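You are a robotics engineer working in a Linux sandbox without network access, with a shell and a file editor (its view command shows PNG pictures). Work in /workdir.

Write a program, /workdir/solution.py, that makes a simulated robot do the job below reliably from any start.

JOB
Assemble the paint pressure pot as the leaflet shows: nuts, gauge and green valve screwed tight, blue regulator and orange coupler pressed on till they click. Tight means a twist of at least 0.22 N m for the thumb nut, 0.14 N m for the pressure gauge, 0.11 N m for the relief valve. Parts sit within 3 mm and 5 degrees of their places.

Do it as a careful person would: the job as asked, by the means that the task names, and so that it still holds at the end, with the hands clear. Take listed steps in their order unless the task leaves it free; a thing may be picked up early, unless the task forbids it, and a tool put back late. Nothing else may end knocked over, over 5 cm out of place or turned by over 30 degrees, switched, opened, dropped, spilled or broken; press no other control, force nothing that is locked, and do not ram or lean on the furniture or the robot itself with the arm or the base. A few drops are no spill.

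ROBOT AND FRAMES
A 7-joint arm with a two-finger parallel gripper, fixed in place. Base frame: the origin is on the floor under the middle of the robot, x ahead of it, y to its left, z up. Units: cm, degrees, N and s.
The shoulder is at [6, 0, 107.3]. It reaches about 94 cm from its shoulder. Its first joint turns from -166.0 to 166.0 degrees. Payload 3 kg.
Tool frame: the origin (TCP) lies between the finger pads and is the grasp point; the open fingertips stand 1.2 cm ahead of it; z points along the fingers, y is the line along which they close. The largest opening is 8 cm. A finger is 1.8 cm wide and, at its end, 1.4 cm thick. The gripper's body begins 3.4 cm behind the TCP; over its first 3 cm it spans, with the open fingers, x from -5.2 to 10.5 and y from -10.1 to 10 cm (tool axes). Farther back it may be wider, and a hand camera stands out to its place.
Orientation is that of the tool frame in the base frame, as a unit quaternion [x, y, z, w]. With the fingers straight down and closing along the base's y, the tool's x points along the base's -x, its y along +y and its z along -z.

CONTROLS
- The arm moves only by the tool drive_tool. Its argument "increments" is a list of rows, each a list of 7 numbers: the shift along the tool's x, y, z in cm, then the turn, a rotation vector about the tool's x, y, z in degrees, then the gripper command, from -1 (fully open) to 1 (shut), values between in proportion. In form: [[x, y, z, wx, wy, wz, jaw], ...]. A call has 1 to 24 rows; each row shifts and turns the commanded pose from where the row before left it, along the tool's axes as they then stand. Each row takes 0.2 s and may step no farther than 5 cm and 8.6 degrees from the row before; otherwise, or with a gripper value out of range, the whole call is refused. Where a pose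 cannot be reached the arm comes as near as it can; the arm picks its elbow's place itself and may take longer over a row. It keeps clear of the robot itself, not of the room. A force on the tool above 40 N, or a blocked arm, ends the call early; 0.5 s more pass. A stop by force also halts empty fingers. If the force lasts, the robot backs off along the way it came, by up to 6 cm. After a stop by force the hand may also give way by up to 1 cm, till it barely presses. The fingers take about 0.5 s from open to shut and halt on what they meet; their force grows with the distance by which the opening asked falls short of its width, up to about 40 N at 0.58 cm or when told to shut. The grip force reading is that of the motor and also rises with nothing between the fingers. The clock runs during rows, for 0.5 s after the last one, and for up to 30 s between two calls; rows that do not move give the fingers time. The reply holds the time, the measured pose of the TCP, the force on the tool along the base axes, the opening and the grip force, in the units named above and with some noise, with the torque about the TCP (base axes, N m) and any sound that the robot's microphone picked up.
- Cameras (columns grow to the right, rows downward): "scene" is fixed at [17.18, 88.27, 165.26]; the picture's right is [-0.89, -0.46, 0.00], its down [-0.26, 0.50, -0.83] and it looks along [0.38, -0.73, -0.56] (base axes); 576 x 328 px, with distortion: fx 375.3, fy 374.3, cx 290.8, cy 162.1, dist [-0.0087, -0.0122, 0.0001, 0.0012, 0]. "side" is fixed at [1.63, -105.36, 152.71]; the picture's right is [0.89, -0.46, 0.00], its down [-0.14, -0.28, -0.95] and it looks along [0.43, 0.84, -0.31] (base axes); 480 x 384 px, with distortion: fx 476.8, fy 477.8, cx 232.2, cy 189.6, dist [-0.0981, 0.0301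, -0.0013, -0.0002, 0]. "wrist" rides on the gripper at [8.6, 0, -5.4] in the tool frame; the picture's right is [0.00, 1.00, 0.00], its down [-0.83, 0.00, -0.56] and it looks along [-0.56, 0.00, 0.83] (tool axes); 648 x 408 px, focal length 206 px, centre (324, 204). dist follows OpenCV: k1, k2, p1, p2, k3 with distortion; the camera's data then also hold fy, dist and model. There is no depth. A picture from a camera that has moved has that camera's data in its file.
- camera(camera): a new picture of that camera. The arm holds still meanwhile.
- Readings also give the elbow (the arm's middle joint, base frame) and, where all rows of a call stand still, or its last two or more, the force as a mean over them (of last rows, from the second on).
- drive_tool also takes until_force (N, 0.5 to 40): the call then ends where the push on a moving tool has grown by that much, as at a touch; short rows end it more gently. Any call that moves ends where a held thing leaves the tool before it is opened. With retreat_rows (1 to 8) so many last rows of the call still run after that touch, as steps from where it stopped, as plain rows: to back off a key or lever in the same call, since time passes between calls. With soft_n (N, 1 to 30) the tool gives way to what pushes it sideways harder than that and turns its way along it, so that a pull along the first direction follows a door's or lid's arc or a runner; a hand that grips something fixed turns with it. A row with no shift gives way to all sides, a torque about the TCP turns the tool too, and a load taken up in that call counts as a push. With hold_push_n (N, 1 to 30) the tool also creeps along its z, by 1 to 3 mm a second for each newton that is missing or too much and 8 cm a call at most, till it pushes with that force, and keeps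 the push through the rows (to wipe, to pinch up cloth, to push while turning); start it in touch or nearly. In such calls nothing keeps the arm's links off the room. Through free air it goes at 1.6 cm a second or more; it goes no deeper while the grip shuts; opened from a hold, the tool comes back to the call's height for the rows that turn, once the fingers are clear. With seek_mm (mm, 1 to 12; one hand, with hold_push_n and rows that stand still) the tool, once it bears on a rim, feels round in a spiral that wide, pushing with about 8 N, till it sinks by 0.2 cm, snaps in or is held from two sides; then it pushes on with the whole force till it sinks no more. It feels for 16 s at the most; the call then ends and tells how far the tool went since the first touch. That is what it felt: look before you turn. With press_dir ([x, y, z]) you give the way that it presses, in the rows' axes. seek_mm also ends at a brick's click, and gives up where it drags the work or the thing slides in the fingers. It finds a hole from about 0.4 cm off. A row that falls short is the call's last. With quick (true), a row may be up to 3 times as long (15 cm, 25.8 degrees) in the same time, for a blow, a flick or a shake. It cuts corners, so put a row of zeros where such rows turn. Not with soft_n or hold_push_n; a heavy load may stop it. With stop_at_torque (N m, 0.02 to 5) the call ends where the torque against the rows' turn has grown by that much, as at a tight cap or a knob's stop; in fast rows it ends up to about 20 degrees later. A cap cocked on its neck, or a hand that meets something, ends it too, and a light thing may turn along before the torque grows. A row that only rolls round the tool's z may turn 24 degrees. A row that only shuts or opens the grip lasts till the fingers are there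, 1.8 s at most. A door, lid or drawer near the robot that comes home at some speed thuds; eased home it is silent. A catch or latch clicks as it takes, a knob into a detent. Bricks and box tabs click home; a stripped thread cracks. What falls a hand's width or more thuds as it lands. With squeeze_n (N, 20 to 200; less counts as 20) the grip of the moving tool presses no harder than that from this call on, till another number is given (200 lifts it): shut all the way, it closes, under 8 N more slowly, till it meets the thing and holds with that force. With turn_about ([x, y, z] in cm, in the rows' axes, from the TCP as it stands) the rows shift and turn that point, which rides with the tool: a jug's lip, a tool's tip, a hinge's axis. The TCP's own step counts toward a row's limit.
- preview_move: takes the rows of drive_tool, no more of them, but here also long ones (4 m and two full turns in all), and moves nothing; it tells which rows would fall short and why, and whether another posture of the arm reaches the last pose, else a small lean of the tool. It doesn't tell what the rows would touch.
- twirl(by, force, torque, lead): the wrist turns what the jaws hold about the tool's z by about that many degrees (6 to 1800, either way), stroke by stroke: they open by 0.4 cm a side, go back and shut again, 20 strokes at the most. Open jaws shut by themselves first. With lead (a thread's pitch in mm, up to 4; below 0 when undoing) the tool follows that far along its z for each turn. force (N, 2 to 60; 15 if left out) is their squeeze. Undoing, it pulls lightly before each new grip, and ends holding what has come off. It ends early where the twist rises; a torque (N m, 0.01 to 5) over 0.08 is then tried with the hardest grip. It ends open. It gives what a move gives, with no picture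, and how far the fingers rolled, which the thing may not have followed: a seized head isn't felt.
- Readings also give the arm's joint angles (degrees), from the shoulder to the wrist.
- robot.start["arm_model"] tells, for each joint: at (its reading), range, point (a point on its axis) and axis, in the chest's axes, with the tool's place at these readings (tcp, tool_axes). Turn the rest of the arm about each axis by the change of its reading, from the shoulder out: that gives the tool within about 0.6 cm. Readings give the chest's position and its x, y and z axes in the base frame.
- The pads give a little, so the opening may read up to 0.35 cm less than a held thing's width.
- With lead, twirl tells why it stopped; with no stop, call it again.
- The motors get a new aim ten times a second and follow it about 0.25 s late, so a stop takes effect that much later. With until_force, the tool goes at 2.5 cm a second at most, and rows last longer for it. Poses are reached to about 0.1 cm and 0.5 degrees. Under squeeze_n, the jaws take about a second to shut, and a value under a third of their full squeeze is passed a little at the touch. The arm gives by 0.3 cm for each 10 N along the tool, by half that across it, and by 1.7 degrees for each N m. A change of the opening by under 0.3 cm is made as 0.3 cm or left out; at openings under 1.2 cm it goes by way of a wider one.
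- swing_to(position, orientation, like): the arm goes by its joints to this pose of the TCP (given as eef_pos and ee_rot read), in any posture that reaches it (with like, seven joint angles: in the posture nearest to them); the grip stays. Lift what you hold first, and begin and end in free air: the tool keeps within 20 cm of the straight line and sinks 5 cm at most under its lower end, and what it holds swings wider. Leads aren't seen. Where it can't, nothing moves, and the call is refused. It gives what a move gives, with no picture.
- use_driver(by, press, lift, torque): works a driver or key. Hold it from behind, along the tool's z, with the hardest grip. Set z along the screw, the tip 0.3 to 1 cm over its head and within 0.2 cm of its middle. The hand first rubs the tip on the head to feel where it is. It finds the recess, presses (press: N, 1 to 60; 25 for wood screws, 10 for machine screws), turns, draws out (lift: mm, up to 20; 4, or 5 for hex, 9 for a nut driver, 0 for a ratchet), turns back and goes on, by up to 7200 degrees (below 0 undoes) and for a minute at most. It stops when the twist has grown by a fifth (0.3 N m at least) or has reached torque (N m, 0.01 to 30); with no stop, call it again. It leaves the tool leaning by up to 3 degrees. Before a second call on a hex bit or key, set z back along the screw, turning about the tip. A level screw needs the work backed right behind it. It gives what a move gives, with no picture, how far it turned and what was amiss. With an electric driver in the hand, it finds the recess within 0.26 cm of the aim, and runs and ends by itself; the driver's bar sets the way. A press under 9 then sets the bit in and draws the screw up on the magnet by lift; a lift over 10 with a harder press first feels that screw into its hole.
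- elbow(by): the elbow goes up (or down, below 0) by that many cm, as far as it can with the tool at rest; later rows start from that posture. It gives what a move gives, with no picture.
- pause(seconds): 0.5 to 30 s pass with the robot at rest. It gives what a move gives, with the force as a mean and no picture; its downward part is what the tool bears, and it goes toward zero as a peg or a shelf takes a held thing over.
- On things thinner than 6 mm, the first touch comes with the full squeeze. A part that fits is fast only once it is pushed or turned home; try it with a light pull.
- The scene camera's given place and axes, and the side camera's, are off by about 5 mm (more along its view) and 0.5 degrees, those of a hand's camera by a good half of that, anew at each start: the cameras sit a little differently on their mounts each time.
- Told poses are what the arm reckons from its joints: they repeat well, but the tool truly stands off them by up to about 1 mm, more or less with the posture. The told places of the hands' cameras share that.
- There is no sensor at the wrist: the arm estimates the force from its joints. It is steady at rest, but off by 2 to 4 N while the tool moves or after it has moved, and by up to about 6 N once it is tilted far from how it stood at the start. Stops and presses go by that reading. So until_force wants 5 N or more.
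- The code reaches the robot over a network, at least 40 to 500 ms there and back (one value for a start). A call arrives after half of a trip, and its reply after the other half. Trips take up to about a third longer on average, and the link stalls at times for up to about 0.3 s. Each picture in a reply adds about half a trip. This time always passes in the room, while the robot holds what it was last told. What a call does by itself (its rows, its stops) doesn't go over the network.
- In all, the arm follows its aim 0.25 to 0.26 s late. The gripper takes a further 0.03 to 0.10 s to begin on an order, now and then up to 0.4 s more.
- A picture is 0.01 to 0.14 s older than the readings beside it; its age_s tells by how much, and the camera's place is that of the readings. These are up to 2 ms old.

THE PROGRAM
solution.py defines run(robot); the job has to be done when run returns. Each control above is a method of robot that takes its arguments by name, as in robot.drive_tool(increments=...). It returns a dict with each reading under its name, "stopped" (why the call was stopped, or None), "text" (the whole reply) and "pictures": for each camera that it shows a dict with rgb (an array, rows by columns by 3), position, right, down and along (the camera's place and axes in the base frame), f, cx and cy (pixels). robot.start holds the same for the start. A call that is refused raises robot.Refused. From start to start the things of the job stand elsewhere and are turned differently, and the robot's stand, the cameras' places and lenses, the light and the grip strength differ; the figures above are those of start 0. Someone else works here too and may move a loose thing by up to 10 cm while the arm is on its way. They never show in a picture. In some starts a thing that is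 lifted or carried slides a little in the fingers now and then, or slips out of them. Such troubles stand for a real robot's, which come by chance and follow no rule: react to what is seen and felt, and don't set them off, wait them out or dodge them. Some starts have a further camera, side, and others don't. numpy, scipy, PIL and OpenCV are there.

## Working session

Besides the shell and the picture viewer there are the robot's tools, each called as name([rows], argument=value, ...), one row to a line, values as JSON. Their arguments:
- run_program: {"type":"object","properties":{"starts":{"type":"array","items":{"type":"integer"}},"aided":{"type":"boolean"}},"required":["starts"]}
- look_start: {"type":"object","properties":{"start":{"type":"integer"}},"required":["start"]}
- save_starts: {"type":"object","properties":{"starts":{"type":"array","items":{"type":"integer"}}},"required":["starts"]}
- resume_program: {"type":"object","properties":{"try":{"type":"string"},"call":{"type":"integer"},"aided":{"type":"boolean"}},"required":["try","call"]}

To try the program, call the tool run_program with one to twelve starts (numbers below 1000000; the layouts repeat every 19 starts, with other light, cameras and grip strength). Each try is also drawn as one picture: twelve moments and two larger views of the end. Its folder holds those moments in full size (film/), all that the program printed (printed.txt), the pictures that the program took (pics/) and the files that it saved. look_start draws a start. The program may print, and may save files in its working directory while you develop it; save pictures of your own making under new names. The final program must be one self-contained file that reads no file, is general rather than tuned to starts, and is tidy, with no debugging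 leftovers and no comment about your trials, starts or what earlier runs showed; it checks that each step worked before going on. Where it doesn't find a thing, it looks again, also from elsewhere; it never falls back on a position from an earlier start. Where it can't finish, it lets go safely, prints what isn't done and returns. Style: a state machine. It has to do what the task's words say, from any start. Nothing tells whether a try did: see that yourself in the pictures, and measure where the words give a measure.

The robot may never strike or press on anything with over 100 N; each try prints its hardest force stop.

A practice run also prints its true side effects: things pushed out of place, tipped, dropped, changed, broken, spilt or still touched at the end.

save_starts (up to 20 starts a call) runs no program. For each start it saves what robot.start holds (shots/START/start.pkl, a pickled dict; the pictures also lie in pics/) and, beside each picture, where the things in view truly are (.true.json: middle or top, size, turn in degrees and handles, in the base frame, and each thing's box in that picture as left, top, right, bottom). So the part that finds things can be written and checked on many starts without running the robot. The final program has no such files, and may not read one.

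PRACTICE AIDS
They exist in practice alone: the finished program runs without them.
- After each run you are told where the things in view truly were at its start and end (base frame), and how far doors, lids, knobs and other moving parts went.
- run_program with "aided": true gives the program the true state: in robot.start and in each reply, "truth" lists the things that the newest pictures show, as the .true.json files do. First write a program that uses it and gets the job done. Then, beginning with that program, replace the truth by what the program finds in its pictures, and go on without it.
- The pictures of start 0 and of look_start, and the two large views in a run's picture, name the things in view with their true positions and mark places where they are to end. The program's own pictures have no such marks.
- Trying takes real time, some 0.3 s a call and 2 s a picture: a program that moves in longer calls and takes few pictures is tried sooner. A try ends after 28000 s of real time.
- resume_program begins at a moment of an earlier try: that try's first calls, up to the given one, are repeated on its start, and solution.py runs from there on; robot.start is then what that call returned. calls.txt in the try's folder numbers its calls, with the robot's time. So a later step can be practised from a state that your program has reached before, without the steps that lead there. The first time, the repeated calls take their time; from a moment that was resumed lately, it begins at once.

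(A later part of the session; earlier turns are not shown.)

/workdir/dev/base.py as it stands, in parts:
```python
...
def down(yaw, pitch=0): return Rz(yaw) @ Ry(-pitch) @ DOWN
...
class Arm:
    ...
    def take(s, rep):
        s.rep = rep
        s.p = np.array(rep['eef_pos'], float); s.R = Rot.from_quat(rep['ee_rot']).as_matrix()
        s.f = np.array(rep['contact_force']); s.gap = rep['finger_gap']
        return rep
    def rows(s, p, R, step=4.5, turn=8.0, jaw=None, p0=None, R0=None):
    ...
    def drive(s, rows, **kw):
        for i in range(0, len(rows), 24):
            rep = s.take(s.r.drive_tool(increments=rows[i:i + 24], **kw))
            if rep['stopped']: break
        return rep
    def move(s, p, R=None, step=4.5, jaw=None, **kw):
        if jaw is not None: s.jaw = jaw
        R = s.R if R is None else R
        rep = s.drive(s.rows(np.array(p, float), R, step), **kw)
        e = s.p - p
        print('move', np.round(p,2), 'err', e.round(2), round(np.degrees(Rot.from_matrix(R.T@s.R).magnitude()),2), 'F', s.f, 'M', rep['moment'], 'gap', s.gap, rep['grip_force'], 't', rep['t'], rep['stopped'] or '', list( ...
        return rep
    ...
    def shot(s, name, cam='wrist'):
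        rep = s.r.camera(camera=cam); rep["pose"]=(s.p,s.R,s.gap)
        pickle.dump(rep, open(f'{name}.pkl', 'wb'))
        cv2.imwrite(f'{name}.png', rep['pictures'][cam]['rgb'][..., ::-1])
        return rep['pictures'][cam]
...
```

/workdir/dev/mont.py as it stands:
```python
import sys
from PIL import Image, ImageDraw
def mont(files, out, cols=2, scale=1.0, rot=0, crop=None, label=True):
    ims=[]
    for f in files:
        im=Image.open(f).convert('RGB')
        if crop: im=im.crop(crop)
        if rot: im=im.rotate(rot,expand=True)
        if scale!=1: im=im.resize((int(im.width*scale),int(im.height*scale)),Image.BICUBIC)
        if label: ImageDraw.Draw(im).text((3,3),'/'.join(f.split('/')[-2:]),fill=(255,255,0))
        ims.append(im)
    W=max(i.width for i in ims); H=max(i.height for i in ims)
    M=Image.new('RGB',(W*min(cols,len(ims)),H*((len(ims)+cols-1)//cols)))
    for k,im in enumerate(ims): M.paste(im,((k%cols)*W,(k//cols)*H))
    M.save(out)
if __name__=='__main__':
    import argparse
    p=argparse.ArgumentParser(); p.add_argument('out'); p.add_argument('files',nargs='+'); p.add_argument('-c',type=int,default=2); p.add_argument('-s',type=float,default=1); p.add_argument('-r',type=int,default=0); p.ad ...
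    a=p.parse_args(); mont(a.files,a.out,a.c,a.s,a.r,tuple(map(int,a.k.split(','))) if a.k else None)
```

View /workdir/v/a.png

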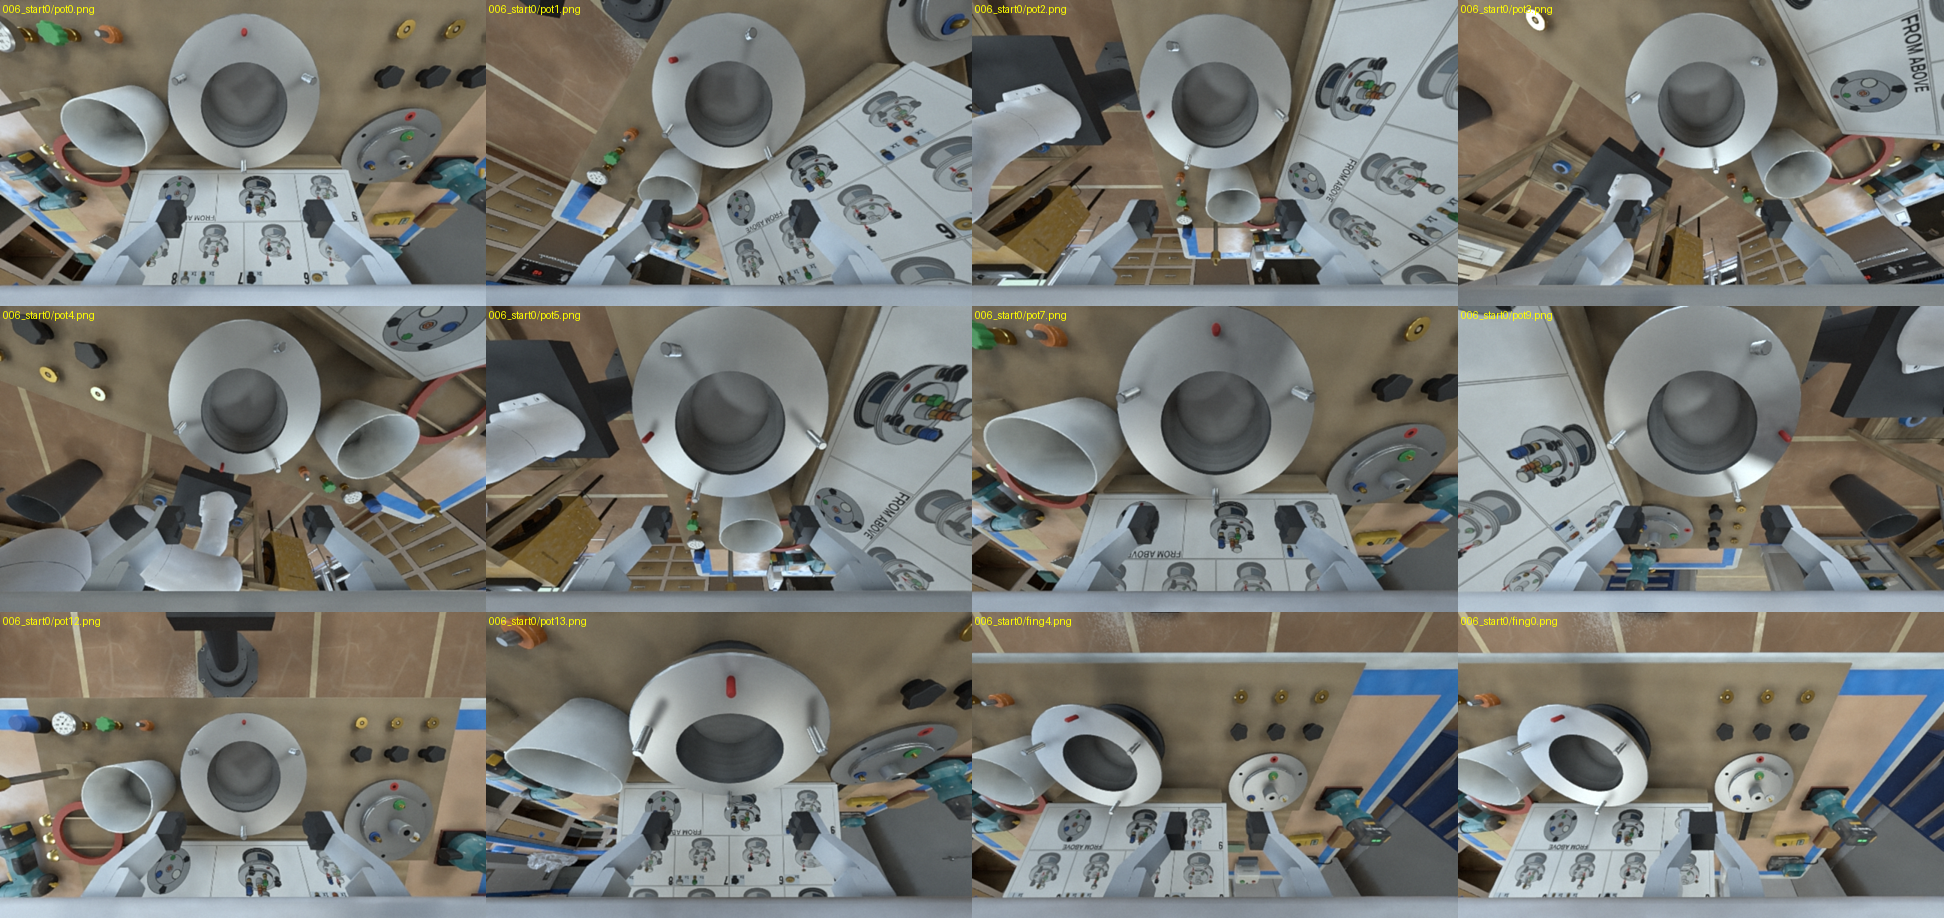

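```bash
cd /workdir; cat > dev/meas.py <<'EOF'
import numpy as np, cv2, pickle
from scipy.spatial.transform import Rotation as Rot
from scipy.optimize import least_squares
from scipy.ndimage import map_coordinates
np.set_printoptions(precision=3,suppress=True,linewidth=160)
class V:
    def __init__(s,f):
        d=pickle.load(open(f,'rb')); w=d['pictures']['wrist'] if 'pictures' in d else d; s.name=f
        s.rgb=w['rgb']; s.im=w['rgb'].astype(np.float32); s.p0=np.array(w['position'],float)
        s.R0=Rot.from_matrix(np.array([w['right'],w['down'],w['along']]).T).as_matrix(); s.f=w['f']; s.c=np.array([w['cx'],w['cy']])
    def pose(s,k): return s.p0+s.R0@k[:3], s.R0@Rot.from_rotvec(k[3:6],degrees=True).as_matrix()
    def proj(s,X,k):
        p,R=s.pose(k); q=(X-p)@R; f=s.f*(1+(k[6] if len(k)>6 else 0))
        return q[...,:2]/q[...,2:]*f+s.c-0.5
    def ray(s,uv,k):
        p,R=s.pose(k); f=s.f*(1+(k[6] if len(k)>6 else 0)); d=R@np.r_[(np.array(uv)+0.5-s.c)/f,1]; return p,d/np.linalg.norm(d)
    def ortho(s,k,c,half,res=0.02):
        g=np.arange(-half,half,res); X=np.stack(np.broadcast_arrays(c[0]-g[:,None],c[1]-g[None,:],c[2]),-1)
        uv=s.proj(X,k).astype(np.float32); return cv2.remap(s.rgb,uv[...,0],uv[...,1],cv2.INTER_CUBIC)
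def circ(c,r,t): return np.stack([c[0]+r*np.cos(t),c[1]+r*np.sin(t),c[2]+0*t],-1)
def edges(v,k,c,r,t,w,span):
    uv=v.proj(circ(c,r,t),k); tg=v.proj(circ(c,r,t+1e-3),k)-uv; n=np.stack([tg[:,1],-tg[:,0]],-1); n/=np.linalg.norm(n,axis=1)[:,None]
    o=v.proj(circ(c,r*1.01,t),k)-uv; n*=np.sign((o*n).sum(1))[:,None]
    s=np.arange(-span-1,span+1.01,0.25); P=uv[:,None]+s[None,:,None]*n[:,None]
    if w is None:
        pr=np.stack([map_coordinates(v.im[...,i],[P[...,1],P[...,0]],order=3,mode='nearest') for i in range(3)],-1); g=np.linalg.norm(pr[:,4:]-pr[:,:-4],axis=-1)
    else:
        pr=map_coordinates(v.im@np.array(w,np.float32),[P[...,1],P[...,0]],order=3,mode='nearest'); g=-(pr[:,4:]-pr[:,:-4])
    ss=s[2:-2]; i=np.argmax(g[:,1:-1],1)+1; a=np.arange(len(t)); g0,g1,g2=g[a,i-1],g[a,i],g[a,i+1]
    d=ss[i]+0.25*np.clip(0.5*(g0-g2)/np.minimum(g0-2*g1+g2,-1e-6),-1,1)
    ok=(g1>4)&(uv[:,0]>span+2)&(uv[:,0]<645-span)&(uv[:,1]>span+2)&(uv[:,1]<370)&(g1>=g0)&(g1>=g2)
    return t[ok],(uv+d[:,None]*n)[ok],n[ok],g1[ok]
EOF
cat > dev/cal0.py <<'EOF'
from meas import *
vs=[V(f'/workdir/runs/006_start0/pot{k}.pkl') for k in range(16)]
x=np.r_[np.zeros(7),60.5,11.5,107,9.6,5.7]
t=np.linspace(0,2*np.pi,120,endpoint=False)
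def run(vs,x,free):
  for span in (7,4,2,1.5):
    E=[]
    for v in vs:
        E.append((v,0,*edges(v,x[:7],x[7:10],x[10],t,(-.3,0.2,1),span)))
        E.append((v,1,*edges(v,x[:7],x[7:10],x[11],t,(-.33,-.33,-.33),span)))
    def res(y,split=False):
        z=x.copy(); z[free]=y
        r=[((v.proj(circ(z[7:10],z[10+j],tt),z[:7])-uv)*n).sum(1) for v,j,tt,uv,n,g in E]
        return r if split else np.concatenate(r)
    s=least_squares(res,x[free],loss='cauchy',f_scale=0.3); x=x.copy(); x[free]=s.x
  return x,np.median(np.abs(s.fun))
al=[0,1,2,3,4,5,7,8,9,10,11]
x1,e=run(vs,x,al); print('all',x1,e)
x2,e=run(vs,x1,al+[6]); print('all+f',x2,e)
for v in vs:
    y,e=run([v],x1,[7,8,9]); print(v.name[-9:],y[7:10]-x1[7:10],round(e,3))
y,e=run([vs[i] for i in (0,1,2)],x,al); print('0-2',y,e)
y,e=run(vs[5:],x,al); print('5-',y,e)
np.save('/workdir/dev/k0.npy',x1)
EOF
cd dev; time python3 cal0.py
```

```text
all [ -0.088  -0.028  -0.063   0.311  -0.063   0.19    0.     60.553  11.413 106.75    9.539   5.556] 0.16906964056279616
all+f [ -0.089  -0.021  -0.078   0.318  -0.061   0.188   0.001  60.553  11.413 106.759   9.536   5.555] 0.16810503558668796
/pot0.pkl [-0.012 -0.019  0.007] 0.149
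/pot1.pkl [0.004 0.008 0.015] 0.125
/pot2.pkl [ 0.    -0.006 -0.006] 0.133
/pot3.pkl [ 0.003 -0.002 -0.011] 0.134
/pot4.pkl [-0.01   0.029 -0.012] 0.154
/pot5.pkl [ 0.008 -0.01  -0.022] 0.1
/pot6.pkl [ 0.018 -0.007 -0.032] 0.148
/pot7.pkl [-0.016  0.012 -0.004] 0.108
/pot8.pkl [ 0.007 -0.002  0.009] 0.141
/pot9.pkl [-0.005 -0.004  0.016] 0.135
pot10.pkl [ 0.001 -0.     0.03 ] 0.143
pot11.pkl [-0.027 -0.003  0.018] 0.154
pot12.pkl [ 0.015  0.006 -0.012] 0.129
pot13.pkl [ 0.006 -0.001  0.018] 0.156
pot14.pkl [-0.012  0.008  0.03 ] 0.145
pot15.pkl [-0.001 -0.009 -0.003] 0.119
0-2 [ -0.154  -0.638  -0.65    0.527   0.108   0.088   0.     60.554  11.41  104.136  10.855   6.329] 0.1310571126600188
5- [ -0.084  -0.029  -0.071   0.305  -0.078   0.154   0.     60.555  11.411 106.751   9.544   5.558] 0.16792167388205642
real	0m10.525s
user	0m12.535s
sys	0m0.645s
```

```bash
cd /workdir/dev; cat > m1.py <<'EOF'
from meas import *
k=np.load('k0.npy')[:7]
def fitc(vs,c,r,w,spans=(4,2,1.5),n=60,free=(0,1,2,3),arc=None):
    x=np.r_[c,r].astype(float); free=list(free)
    for span in spans:
        E=[]
        for v in vs:
            t=np.linspace(0,2*np.pi,n,endpoint=False)
            if arc:
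                d=v.pose(k)[0]-x[:3]; a=np.arctan2(d[1],d[0])
                t=a+(np.pi if arc[0]=='far' else 0)+np.radians(np.linspace(-arc[1],arc[1],n))
            E.append((v,*edges(v,k,x[:3],x[3],t,w,span)))
        def res(y):
            z=x.copy(); z[free]=y
            return np.concatenate([((v.proj(circ(z[:3],z[3],tt),k)-uv)*nn).sum(1) for v,tt,uv,nn,g in E])
        s=least_squares(res,x[free],loss='cauchy',f_scale=0.3); x[free]=s.x
    return x,np.median(np.abs(s.fun)).round(2),len(s.fun)
if __name__=='__main__':
    L=[V(f'/workdir/runs/006_start0/lid{i}.pkl') for i in range(5)]+[V(f'/workdir/runs/005_start0/{n}.pkl') for n in ('lid_hi','lid_lo','lid_side')]
    ims=[v.ortho(k,[72.5,43,98.4],10.5,0.035) for v in L[:2]]
    P=[V(f'/workdir/runs/006_start0/pot{i}.pkl') for i in (7,5,15)]
    ims+=[P[0].ortho(k,[60.55,11.41,106.75],10.5,0.035)]
    im2=[L[4].ortho(k,[72.5,43,100.0],10.5,0.035),L[4].ortho(k,[72.5,43,102.2],10.5,0.035),P[0].ortho(k,[60.55,11.41,109.55],10.5,0.035)]
    cv2.imwrite('../v/a.png',np.vstack([np.hstack(ims),np.hstack(im2)])[...,::-1])
    c,e,n=fitc(L,[72.5,43,98.4],9.55,(-.3,.2,1),arc=('far',100)); print('outer',c,e,n)
    c0=c[:3].copy(); c0[2]=0
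    for nm,cc,r,w in [('red',(-8.1,0,98.4),0.9,(1,-1,0)),('redhole',(-8.1,0,98.4),0.37,(-1,0,0)),('h0',(8.3,0,98.4),0.45,(-.3,-.3,-.3)),('h1',(-4.15,7.2,98.4),0.45,(-.3,-.3,-.3)),('h2',(-4.15,-7.2,98.4),0.45,(-.3,-.3,-.3)),('bore',(0,0,102.2),0.55,(-.3,-.3,-.3)),('green',(-4.7,0,100),1.0,(-1,1,0)),('blue',(2.35,-4.07,100),1.0,(-1,0,1))]:
        c,e,n=fitc(L,c0+cc,r,w,spans=(5,3,1.5,1.5)); print(nm,c-np.r_[c0,0],e,n)
EOF
python3 m1.py
```

```text
outer [72.596 42.916 98.33   9.638] 0.21 433
red [-8.13  -0.012 98.42   0.876] 0.2 480
redhole [-8.124 -0.019 98.442  0.352] 0.19 480
h0 [ 8.135 -0.002 98.323  0.382] 0.13 240
h1 [-4.06   7.009 98.364  0.433] 0.22 456
h2 [-4.083 -7.022 98.37   0.445] 0.19 480
bore [ -0.018  -0.016 102.161   0.614] 0.18 474
green [ -4.752  -0.018 100.105   1.099] 0.36 428
blue [  2.262  -4.094 100.029   1.094] 0.42 422
```

View /workdir/v/a.png

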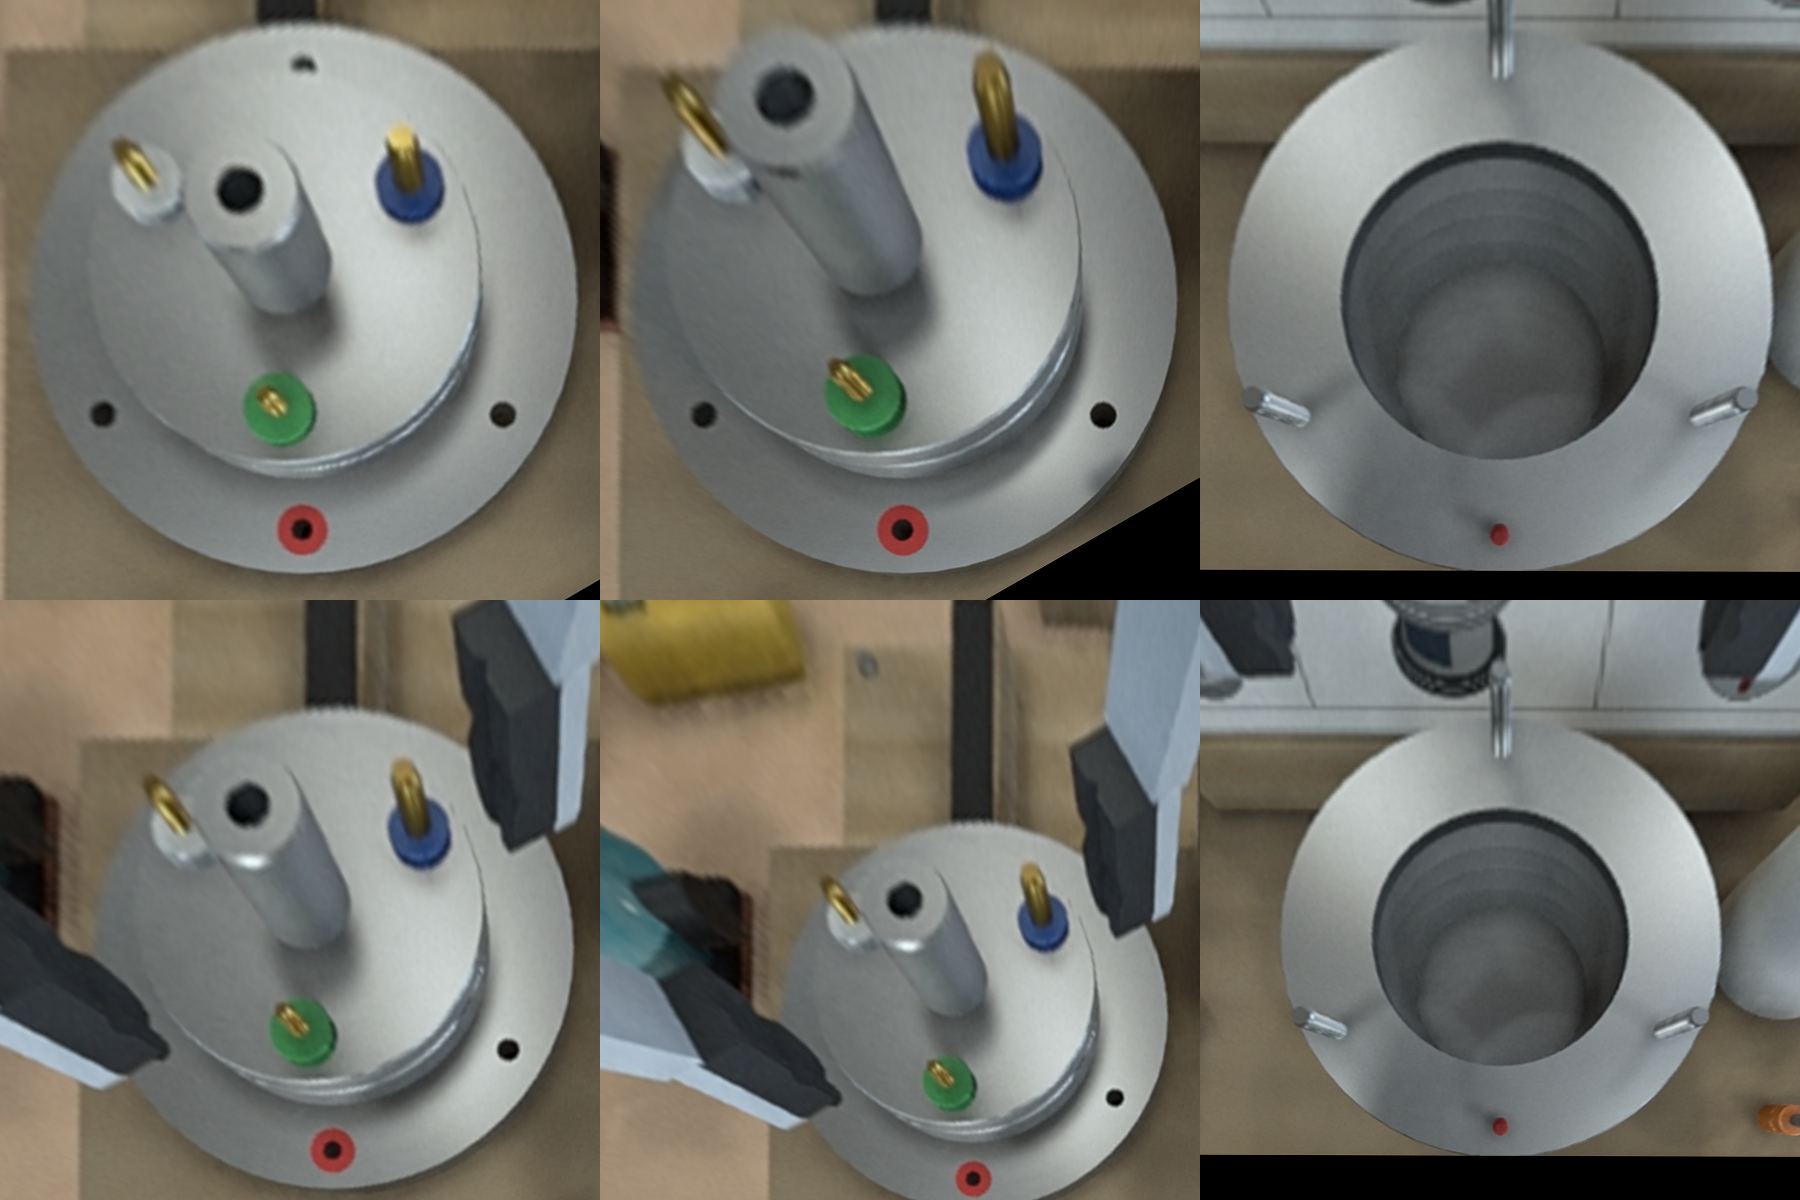

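```bash
cd /workdir; cat dev/base.py > solution.py; cat >> solution.py <<'EOF'
def run(robot):
    a = Arm(robot)
    def err(tag,p,R):
        print(tag,(a.p-p).round(2),Rot.from_matrix(a.R@R.T).as_rotvec(degrees=True).round(2),a.f,a.rep['t'])
    for p,R in [([60,10,120],down(0)),([55,-10,115],down(30)),([62,20,116],down(-20,15))]:
        p=np.array(p,float)
        a.drive(a.rows(p,R)); err('big',p,R)
        a.take(robot.pause(seconds=1)); err('pause',p,R)
        a.drive([[0,0,0,0,0,0,-1]]); err('zero',p,R)
        a.drive([[0,0,0,0,0,0,-1]]*3); err('zero3',p,R)
        for i in range(2):
            a.drive(a.rows(p,R)); err('corr',p,R)
        for i in range(4):
            a.drive([[0.03,0,0,0,0,0,-1]]); err('x+.03',p,R)
        p=p+[0,0,-3]
        a.drive(a.rows(p,R,step=0.5)+[[0,0,0,0,0,0,-1]]*2); err('slow',p,R)
    a.move([40,30,135],down(0))
    for k,yaw in enumerate((27,117,-63+90+45)):
        a.move([33,55,140],down(yaw)); a.shot(f'hand{k}','scene')
    R=Rot.from_rotvec(np.array([-0.886,-0.4637,0])*-34,degrees=True).as_matrix()
    for k,yaw in enumerate((27,117)):
        a.move([31,60,140],R@down(yaw)); a.shot(f'handb{k}','scene')
EOF
```

```text
(no output)
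```

run_program(starts=[0])

```text
start 0: the program ran to its end; ended at 64 s after 44 calls; force stops 0; side effects: none; picture: runs/007_start0/film.png
truly, at the start (base frame, cm): lid gasket middle [75.0, -22.3, 98.7], turned -90.0 degrees; pot liner middle [64.0, -8.0, 102.3], turned -90.0 degrees; pot lid middle [72.5, 43.0, 99.9], turned -90.0 degrees; brass washer middle [51.5, 48.5, 98.5], turned -90.0 degrees; brass washer middle [51.5, 41.5, 98.5], turned -90.0 degrees; brass washer middle [51.5, 34.5, 98.5], turned -90.0 degrees; pickup tube middle [60.5, -21.0, 104.8], turned -90.0 degrees; thumb nut middle [57.5, 48.3, 98.9], turned -90.0 degrees; thumb nut middle [57.5, 41.3, 98.9], turned -90.0 degrees; thumb nut middle [57.5, 34.3, 98.9], turned -90.0 degrees; pressure gauge middle [52.0, -20.0, 99.8], turned -90.0 degrees; relief valve middle [52.0, -13.5, 99.6], turned -90.0 degrees; air regulator middle [52.0, -27.0, 100.2], turned -90.0 degrees; hose coupler middle [52.0, -7.5, 99.4], turned -90.0 degrees
truly, at the end (base frame, cm): lid gasket middle [75.0, -22.3, 98.7], turned -90.0 degrees; pot liner middle [58.9, -11.5, 102.3], turned -91.0 degrees; pot lid middle [72.5, 43.0, 99.9], turned -90.0 degrees; brass washer middle [51.5, 48.5, 98.5], turned -90.0 degrees; brass washer middle [51.5, 41.5, 98.5], turned -90.0 degrees; brass washer middle [51.5, 34.5, 98.5], turned -90.0 degrees; pickup tube middle [60.5, -21.0, 104.8], turned -90.0 degrees; thumb nut middle [57.5, 48.3, 98.9], turned -90.0 degrees; thumb nut middle [57.5, 41.3, 98.9], turned -90.0 degrees; thumb nut middle [57.5, 34.3, 98.9], turned -90.0 degrees; pressure gauge middle [52.0, -20.0, 99.8], turned -90.0 degrees; relief valve middle [52.0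, -13.5, 99.6], turned -90.0 degrees; air regulator middle [52.0, -27.0, 100.2], turned -90.0 degrees; hose coupler middle [52.0, -7.5, 99.4], turned -90.0 degrees
5  1.1  1. ] 9.4
corr [ 0.06 -0.06 -0.12] [0. 0. 0.] [-0.2  1.7  1.5] 10.5
x+.03 [-0.06 -0.11 -0.08] [0. 0. 0.] [-1.   0.7  0.5] 11.5
x+.03 [-0.05 -0.12 -0.11] [0. 0. 0.] [-0.9  0.7  0.5] 12.6
x+.03 [-0.05 -0.12 -0.11] [0. 0. 0.] [-1.   0.6  0.3] 13.7
x+.03 [-0.08  0.   -0.12] [0. 0. 0.] [-0.3  1.2 -0.3] 14.7
slow [-0.04 -0.11  0.06] [0. 0. 0.] [ 0.1  1.2 -0.1] 17.2
big [-0.08  0.01  0.03] [0.11 0.03 0.13] [-0.3  0.2 -1.2] 19.1
pause [-0.03  0.05  0.03] [-0.06  0.22  0.02] [ 0.9 -0.3 -0.9] 20.9
zero [-0.03  0.05  0.03] [-0.06  0.22  0.02] [ 1.  -0.3 -1. ] 22.0
zero3 [-0.03  0.05  0.03] [-0.06  0.22  0.02] [ 0.9 -0.4 -1. ] 23.5
corr [ 0.02 -0.02 -0.01] [ 0.17 -0.19  0.02] [ 0.4  0.  -1.6] 24.6
corr [ 0.04  0.03 -0.01] [-0.06  0.22  0.02] [ 0.3 -1.3 -0.8] 25.7
x+.03 [0.03 0.02 0.  ] [0.08 0.14 0.02] [ 0.3 -1.2 -0.7] 26.8
x+.03 [-0.07 -0.02  0.01] [0.08 0.14 0.02] [ 0.2 -1.3 -0.1] 27.9
x+.03 [-0.06 -0.01  0.01] [-0.06  0.22  0.02] [ 0.2 -1.3  0. ] 29.0
x+.03 [-0.06 -0.01  0.01] [0.08 0.14 0.02] [ 0.2 -1.4 -0.1] 30.1
slow [-0.06 -0.01  0.01] [-0.47 -0.01  0.02] [ 1.7  1.3 -0.4] 32.8
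big [ 0.06 -0.03  0.1 ] [ 0.17 -0.2  -0.07] [ 0.9  0.3 -0.3] 35.2
pause [ 0.06 -0.04  0.1 ] [ 0.15 -0.2   0.04] [ 1.2 -0.2  0.3] 37.1
zero [ 0.06 -0.04  0.1 ] [ 0.15 -0.2   0.04] [ 1.1 -0.2  0.4] 38.2
zero3 [ 0.06 -0.04  0.1 ] [ 0.15 -0.2   0.04] [ 1.2 -0.2  0.2] 39.7
corr [0.   0.04 0.  ] [ 0.15 -0.2   0.04] [ 1.9 -0.2  0.1] 40.8
corr [0.   0.03 0.01] [-0.02  0.19  0.13] [ 1.5 -0.8  1.5] 41.9
x+.03 [-0.09 -0.01  0.04] [-0.02  0.19  0.13] [1.5 0.  0.5] 43.0
x+.03 [-0.09 -0.01  0.02] [-0.02  0.19  0.13] [1.6 0.  0.6] 44.1
x+.03 [-0.09 -0.01  0.02] [-0.02  0.19  0.13] [1.7 0.  0.5] 45.1
x+.03 [-0.09 -0.01  0.02] [-0.02  0.19  0.13] [1.5 0.2 0.7] 46.2
slow [-0.02  0.02 -0.06] [-0.02  0.19  0.13] [ 1.5  1.1 -1.1] 48.9
move [ 40  30 135] err [-0.09  0.18  0.  ] 0.67 F [ 0.8  0.7 -0.8] M [0.14, 0.22, -0.09] gap 7.99 0.2 t 51.4  [] 
move [ 33  55 140] err [ 1.32 -4.47 -0.87] 4.63 F [0.9 0.2 1.4] M [0.31, 0.23, 0.04] gap 7.99 0.1 t 53.5  [] 
move [ 33  55 140] err [ 1.   -4.21 -1.03] 86.84 F [ 0.9  0.5 -0.6] M [0.11, 0.25, -0.09] gap 7.99 0.1 t 55.4  [] 
move [ 33  55 140] err [ 0.77 -4.   -1.12] 38.54 F [ 0.1  0.4 -1.2] M [0.14, 0.0, -0.1] gap 7.99 0.0 t 57.2  [] 
move [ 31  60 140] err [-0.01 -0.01  0.  ] 0.18 F [0.7 0.6 0.5] M [-0.01, 0.05, -0.17] gap 7.99 0.0 t 59.9  [] 
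move [ 31  60 140] err [ 0.01  0.01 -0.01] 0.13 F [-0.1  0.5  1.1] M [-0.14, -0.01, -0.14] gap 7.99 0.1 t 63.8  []
```

```bash
cd /workdir; D=runs/007_start0; head -8 $D/printed.txt; python3 dev/mont.py v/a.png $D/hand0.png $D/hand2.png $D/handb0.png $D/handb1.png -s 1.6 -c 2
```

```text
big [ 0.05 -0.06 -0.02] [0. 0. 0.] [-0.7  0.4  0.1] 3.1
pause [ 0.04 -0.05 -0.01] [0. 0. 0.] [-0.7  0.4  0.2] 5.0
zero [-0.01  0.04  0.01] [0. 0. 0.] [-0.6  1.   1.1] 6.8
zero3 [0.   0.03 0.01] [0. 0. 0.] [-0.5  0.9  1.1] 8.3
corr [0.   0.03 0.01] [0. 0. 0.] [-0.5  1.1  1. ] 9.4
corr [ 0.06 -0.06 -0.12] [0. 0. 0.] [-0.2  1.7  1.5] 10.5
x+.03 [-0.06 -0.11 -0.08] [0. 0. 0.] [-1.   0.7  0.5] 11.5
x+.03 [-0.05 -0.12 -0.11] [0. 0. 0.] [-0.9  0.7  0.5] 12.6
```

View /workdir/v/a.png

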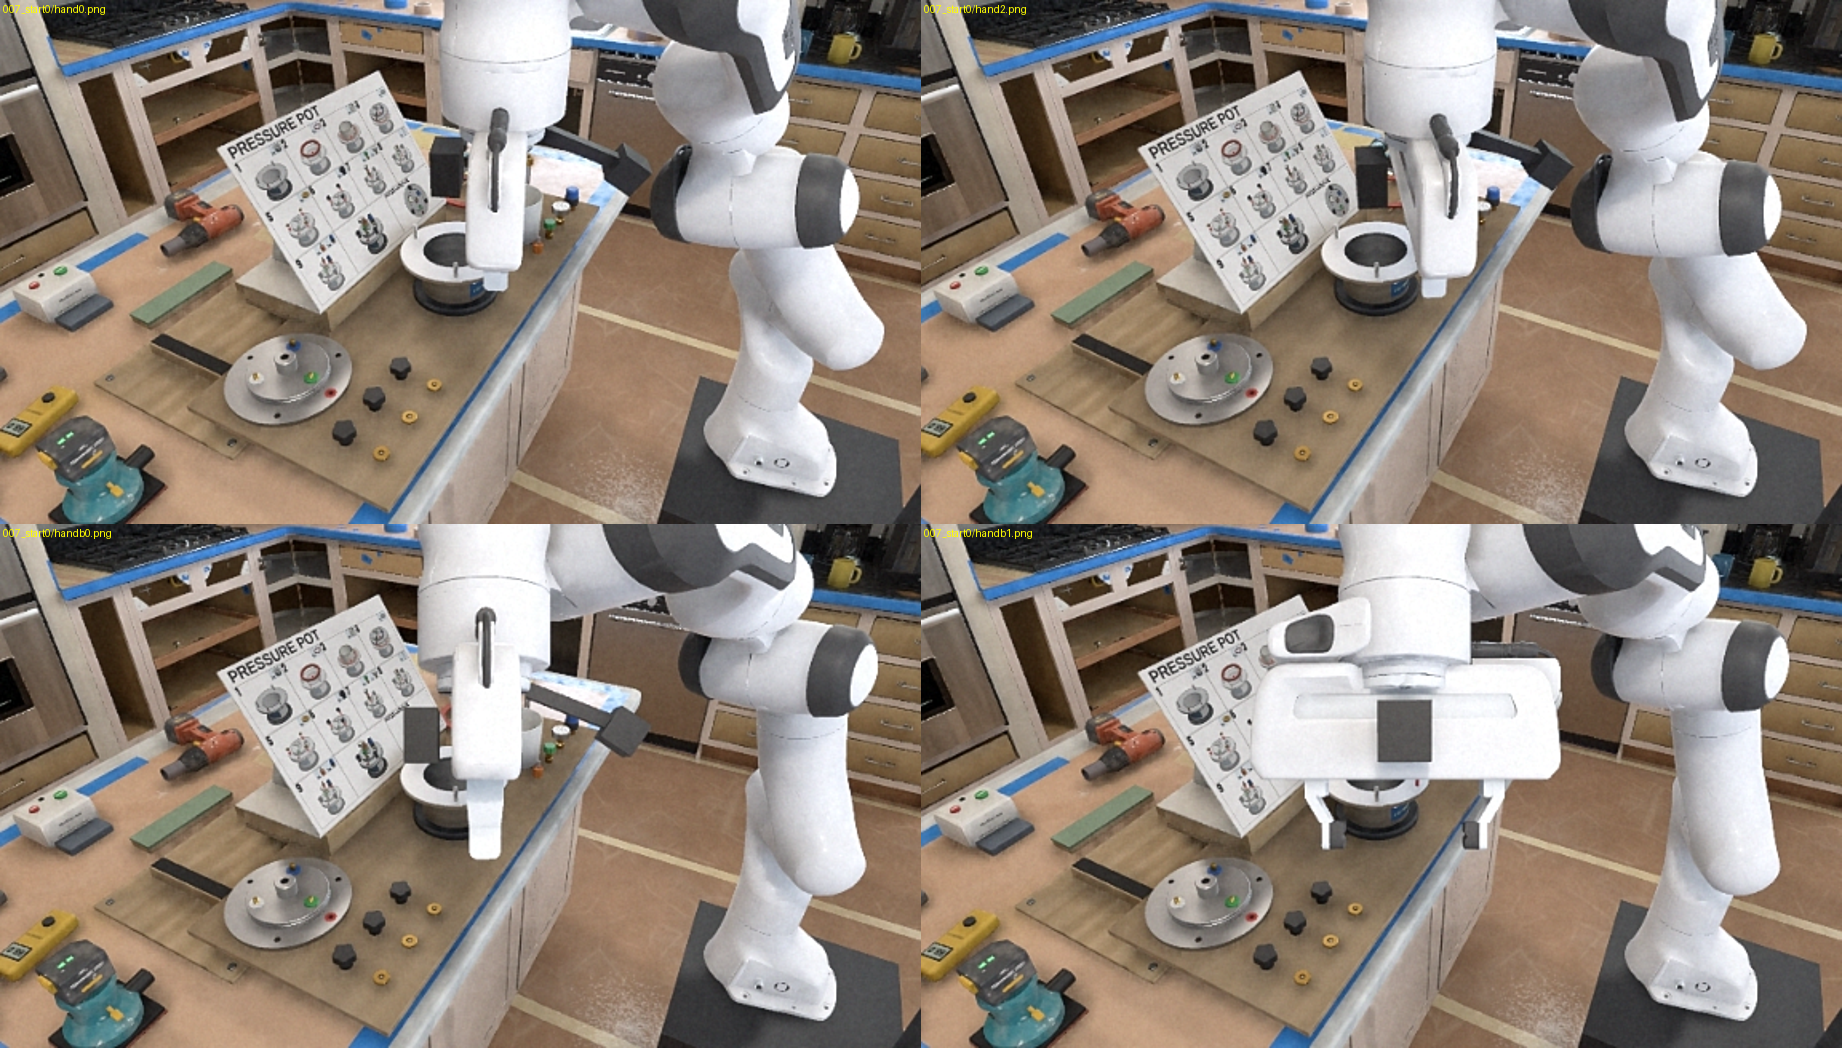

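View /workdir/runs/007_start0/film.png

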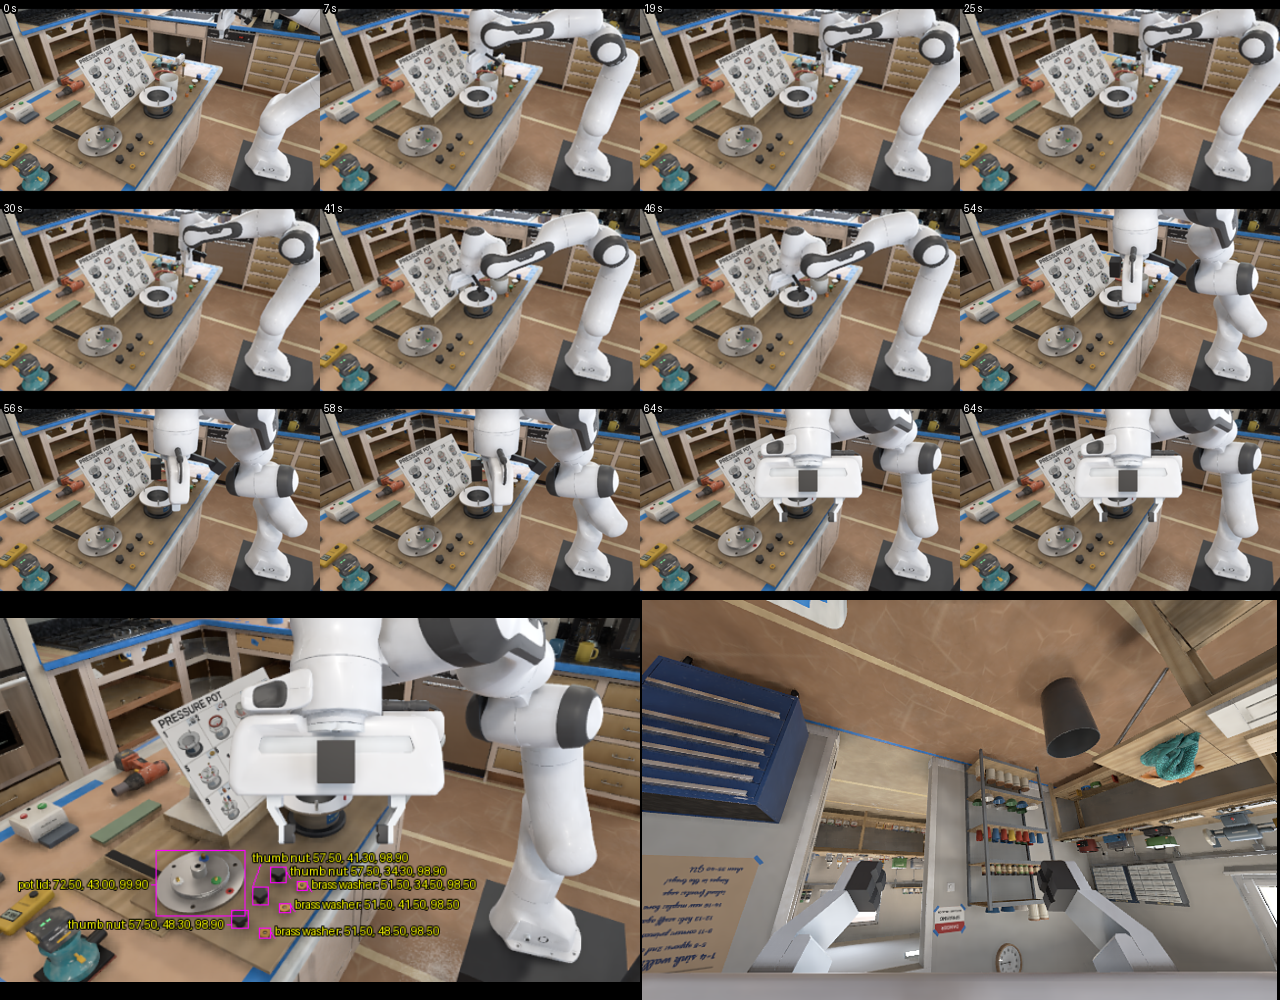

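```bash
cd /workdir/dev; cat > m2.py <<'EOF'
from m1 import *
def L(*n): return [V(f'/workdir/runs/005_start0/{x}.pkl') for x in n]
G=L('gasket','tube')
print('gasket out',fitc(G,[75,-22.4,99],7.55,(1,-1,0),arc=('far',90)))
print('gasket out',fitc(G[:1],[75,-22.4,98.97],7.55,(1,-1,0),arc=('far',180),free=(0,1,3)))
print('gasket in',fitc(G[:1],[75,-22.4,98.97],5.8,(-1,1,0),arc=('near',100),free=(0,1,3)))
print('liner',fitc(L('liner','pot_hi','pot_lo'),[64,-8.1,107],5.45,(0,0,1),arc=('far',80)))
W=L('nut_lo','wash_lo','nut_hi')
print('washer',fitc(W,[51.55,41.42,98.7],1.1,(1,.3,-1.3),arc=('far',110)))
print('washer hole',fitc(W,[51.55,41.42,98.7],0.45,(-1,-.3,1.3),spans=(2,1.5,1.5)))
F=L('fit_hi','gauge','valve','reg','tube','tube_side')
print('dial',fitc(F,[52.05,-20.1,102],1.75,(.3,.3,.3),spans=(3,2,1.5)))
print('reg',fitc(F,[52.05,-27.1,102.7],1.4,(-1,0,1),arc=('far',80)))
ims=[W[0].ortho(k,[51.55,41.42,98.67],3,0.0125),W[2].ortho(k,[57.55,41.22,100.25],3,0.0125),F[4].ortho(k,[52.05,-13.6,101.55],3,0.0125),F[4].ortho(k,[52.05,-20.1,101.95],3,0.0125)]
ims2=[L('liner')[0].ortho(k,[52.05,-7.6,101.15],3,0.0125),F[4].ortho(k,[52.05,-27.1,102.85],3,0.0125),F[4].ortho(k,[60.55,-21.1,111.0],3,0.0125),L('liner')[0].ortho(k,[64.05,-8.1,106.95],6,0.025)]
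im=np.vstack([np.hstack(ims),np.hstack(ims2)]).copy()
for i in range(0,im.shape[1],80): im[::4,i]=255
for i in range(0,im.shape[0],80): im[i,::4]=255
cv2.imwrite('../v/a.png',im[...,::-1])
# vertical sections through the axis, facing the camera
def side(v,c,z0,z1,half=2.5,res=0.0125):
    p=v.pose(k)[0]; d=np.array([c[0]-p[0],c[1]-p[1],0]); d/=np.linalg.norm(d); u=np.array([d[1],-d[0],0])
    g=np.arange(-half,half,res); z=np.arange(z1,z0,-res)
    X=np.array([c[0],c[1],0])+g[None,:,None]*u+z[:,None,None]*np.array([0,0,1.0])
    uv=v.proj(X,k).astype(np.float32); im=cv2.remap(v.rgb,uv[...,0],uv[...,1],cv2.INTER_CUBIC)
    im[::80,::4]=255; im[::4,40::80]=255
    return im
s1,s2,ws,ts,ls,ps=L('fit_side1','fit_side2','wash_side','tube_side','lid_side','pot_side')
a=[side(s1,(52.05,-27.1),96.55,103.55),side(s1,(52.05,-20.1),96.55,103.55),side(s2,(52.05,-13.6),96.55,103.55),side(s2,(52.05,-7.6),96.55,103.55),side(ws,(57.55,41.22),96.55,103.55)]
b=[side(ts,(60.55,-21.1),105.55,112.55),side(ls,(72.6,42.92),96.55,103.55),side(ls,(72.6-4.7,42.92),96.55,103.55),side(ls,(72.6+2.35,42.92-4.07),96.55,103.55),side(ps,(60.55-8.1,11.41),103.75,110.75)]
cv2.imwrite('../v/b.png',np.vstack([np.hstack([i[:558] for i in a]),np.hstack([i[:558] for i in b])])[...,::-1])
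EOF
python3 m2.py
```

```text
gasket out (array([ 75.158, -22.389,  98.705,   7.619]), np.float64(0.18), 120)
gasket out (array([ 75.021, -22.411,  98.97 ,   7.517]), np.float64(0.15), 60)
gasket in (array([ 74.936, -22.417,  98.97 ,   5.806]), np.float64(0.2), 60)
liner (array([ 64.06 ,  -8.09 , 106.956,   5.492]), np.float64(0.2), 164)
washer (array([51.575, 41.396, 98.706,  1.07 ]), np.float64(0.18), 180)
washer hole (array([51.578, 41.387, 98.689,  0.414]), np.float64(0.22), 180)
dial (array([ 52.072, -20.063, 102.041,   1.761]), np.float64(0.24), 325)
reg (array([ 52.094, -27.105, 102.663,   1.311]), np.float64(0.43), 348)
```

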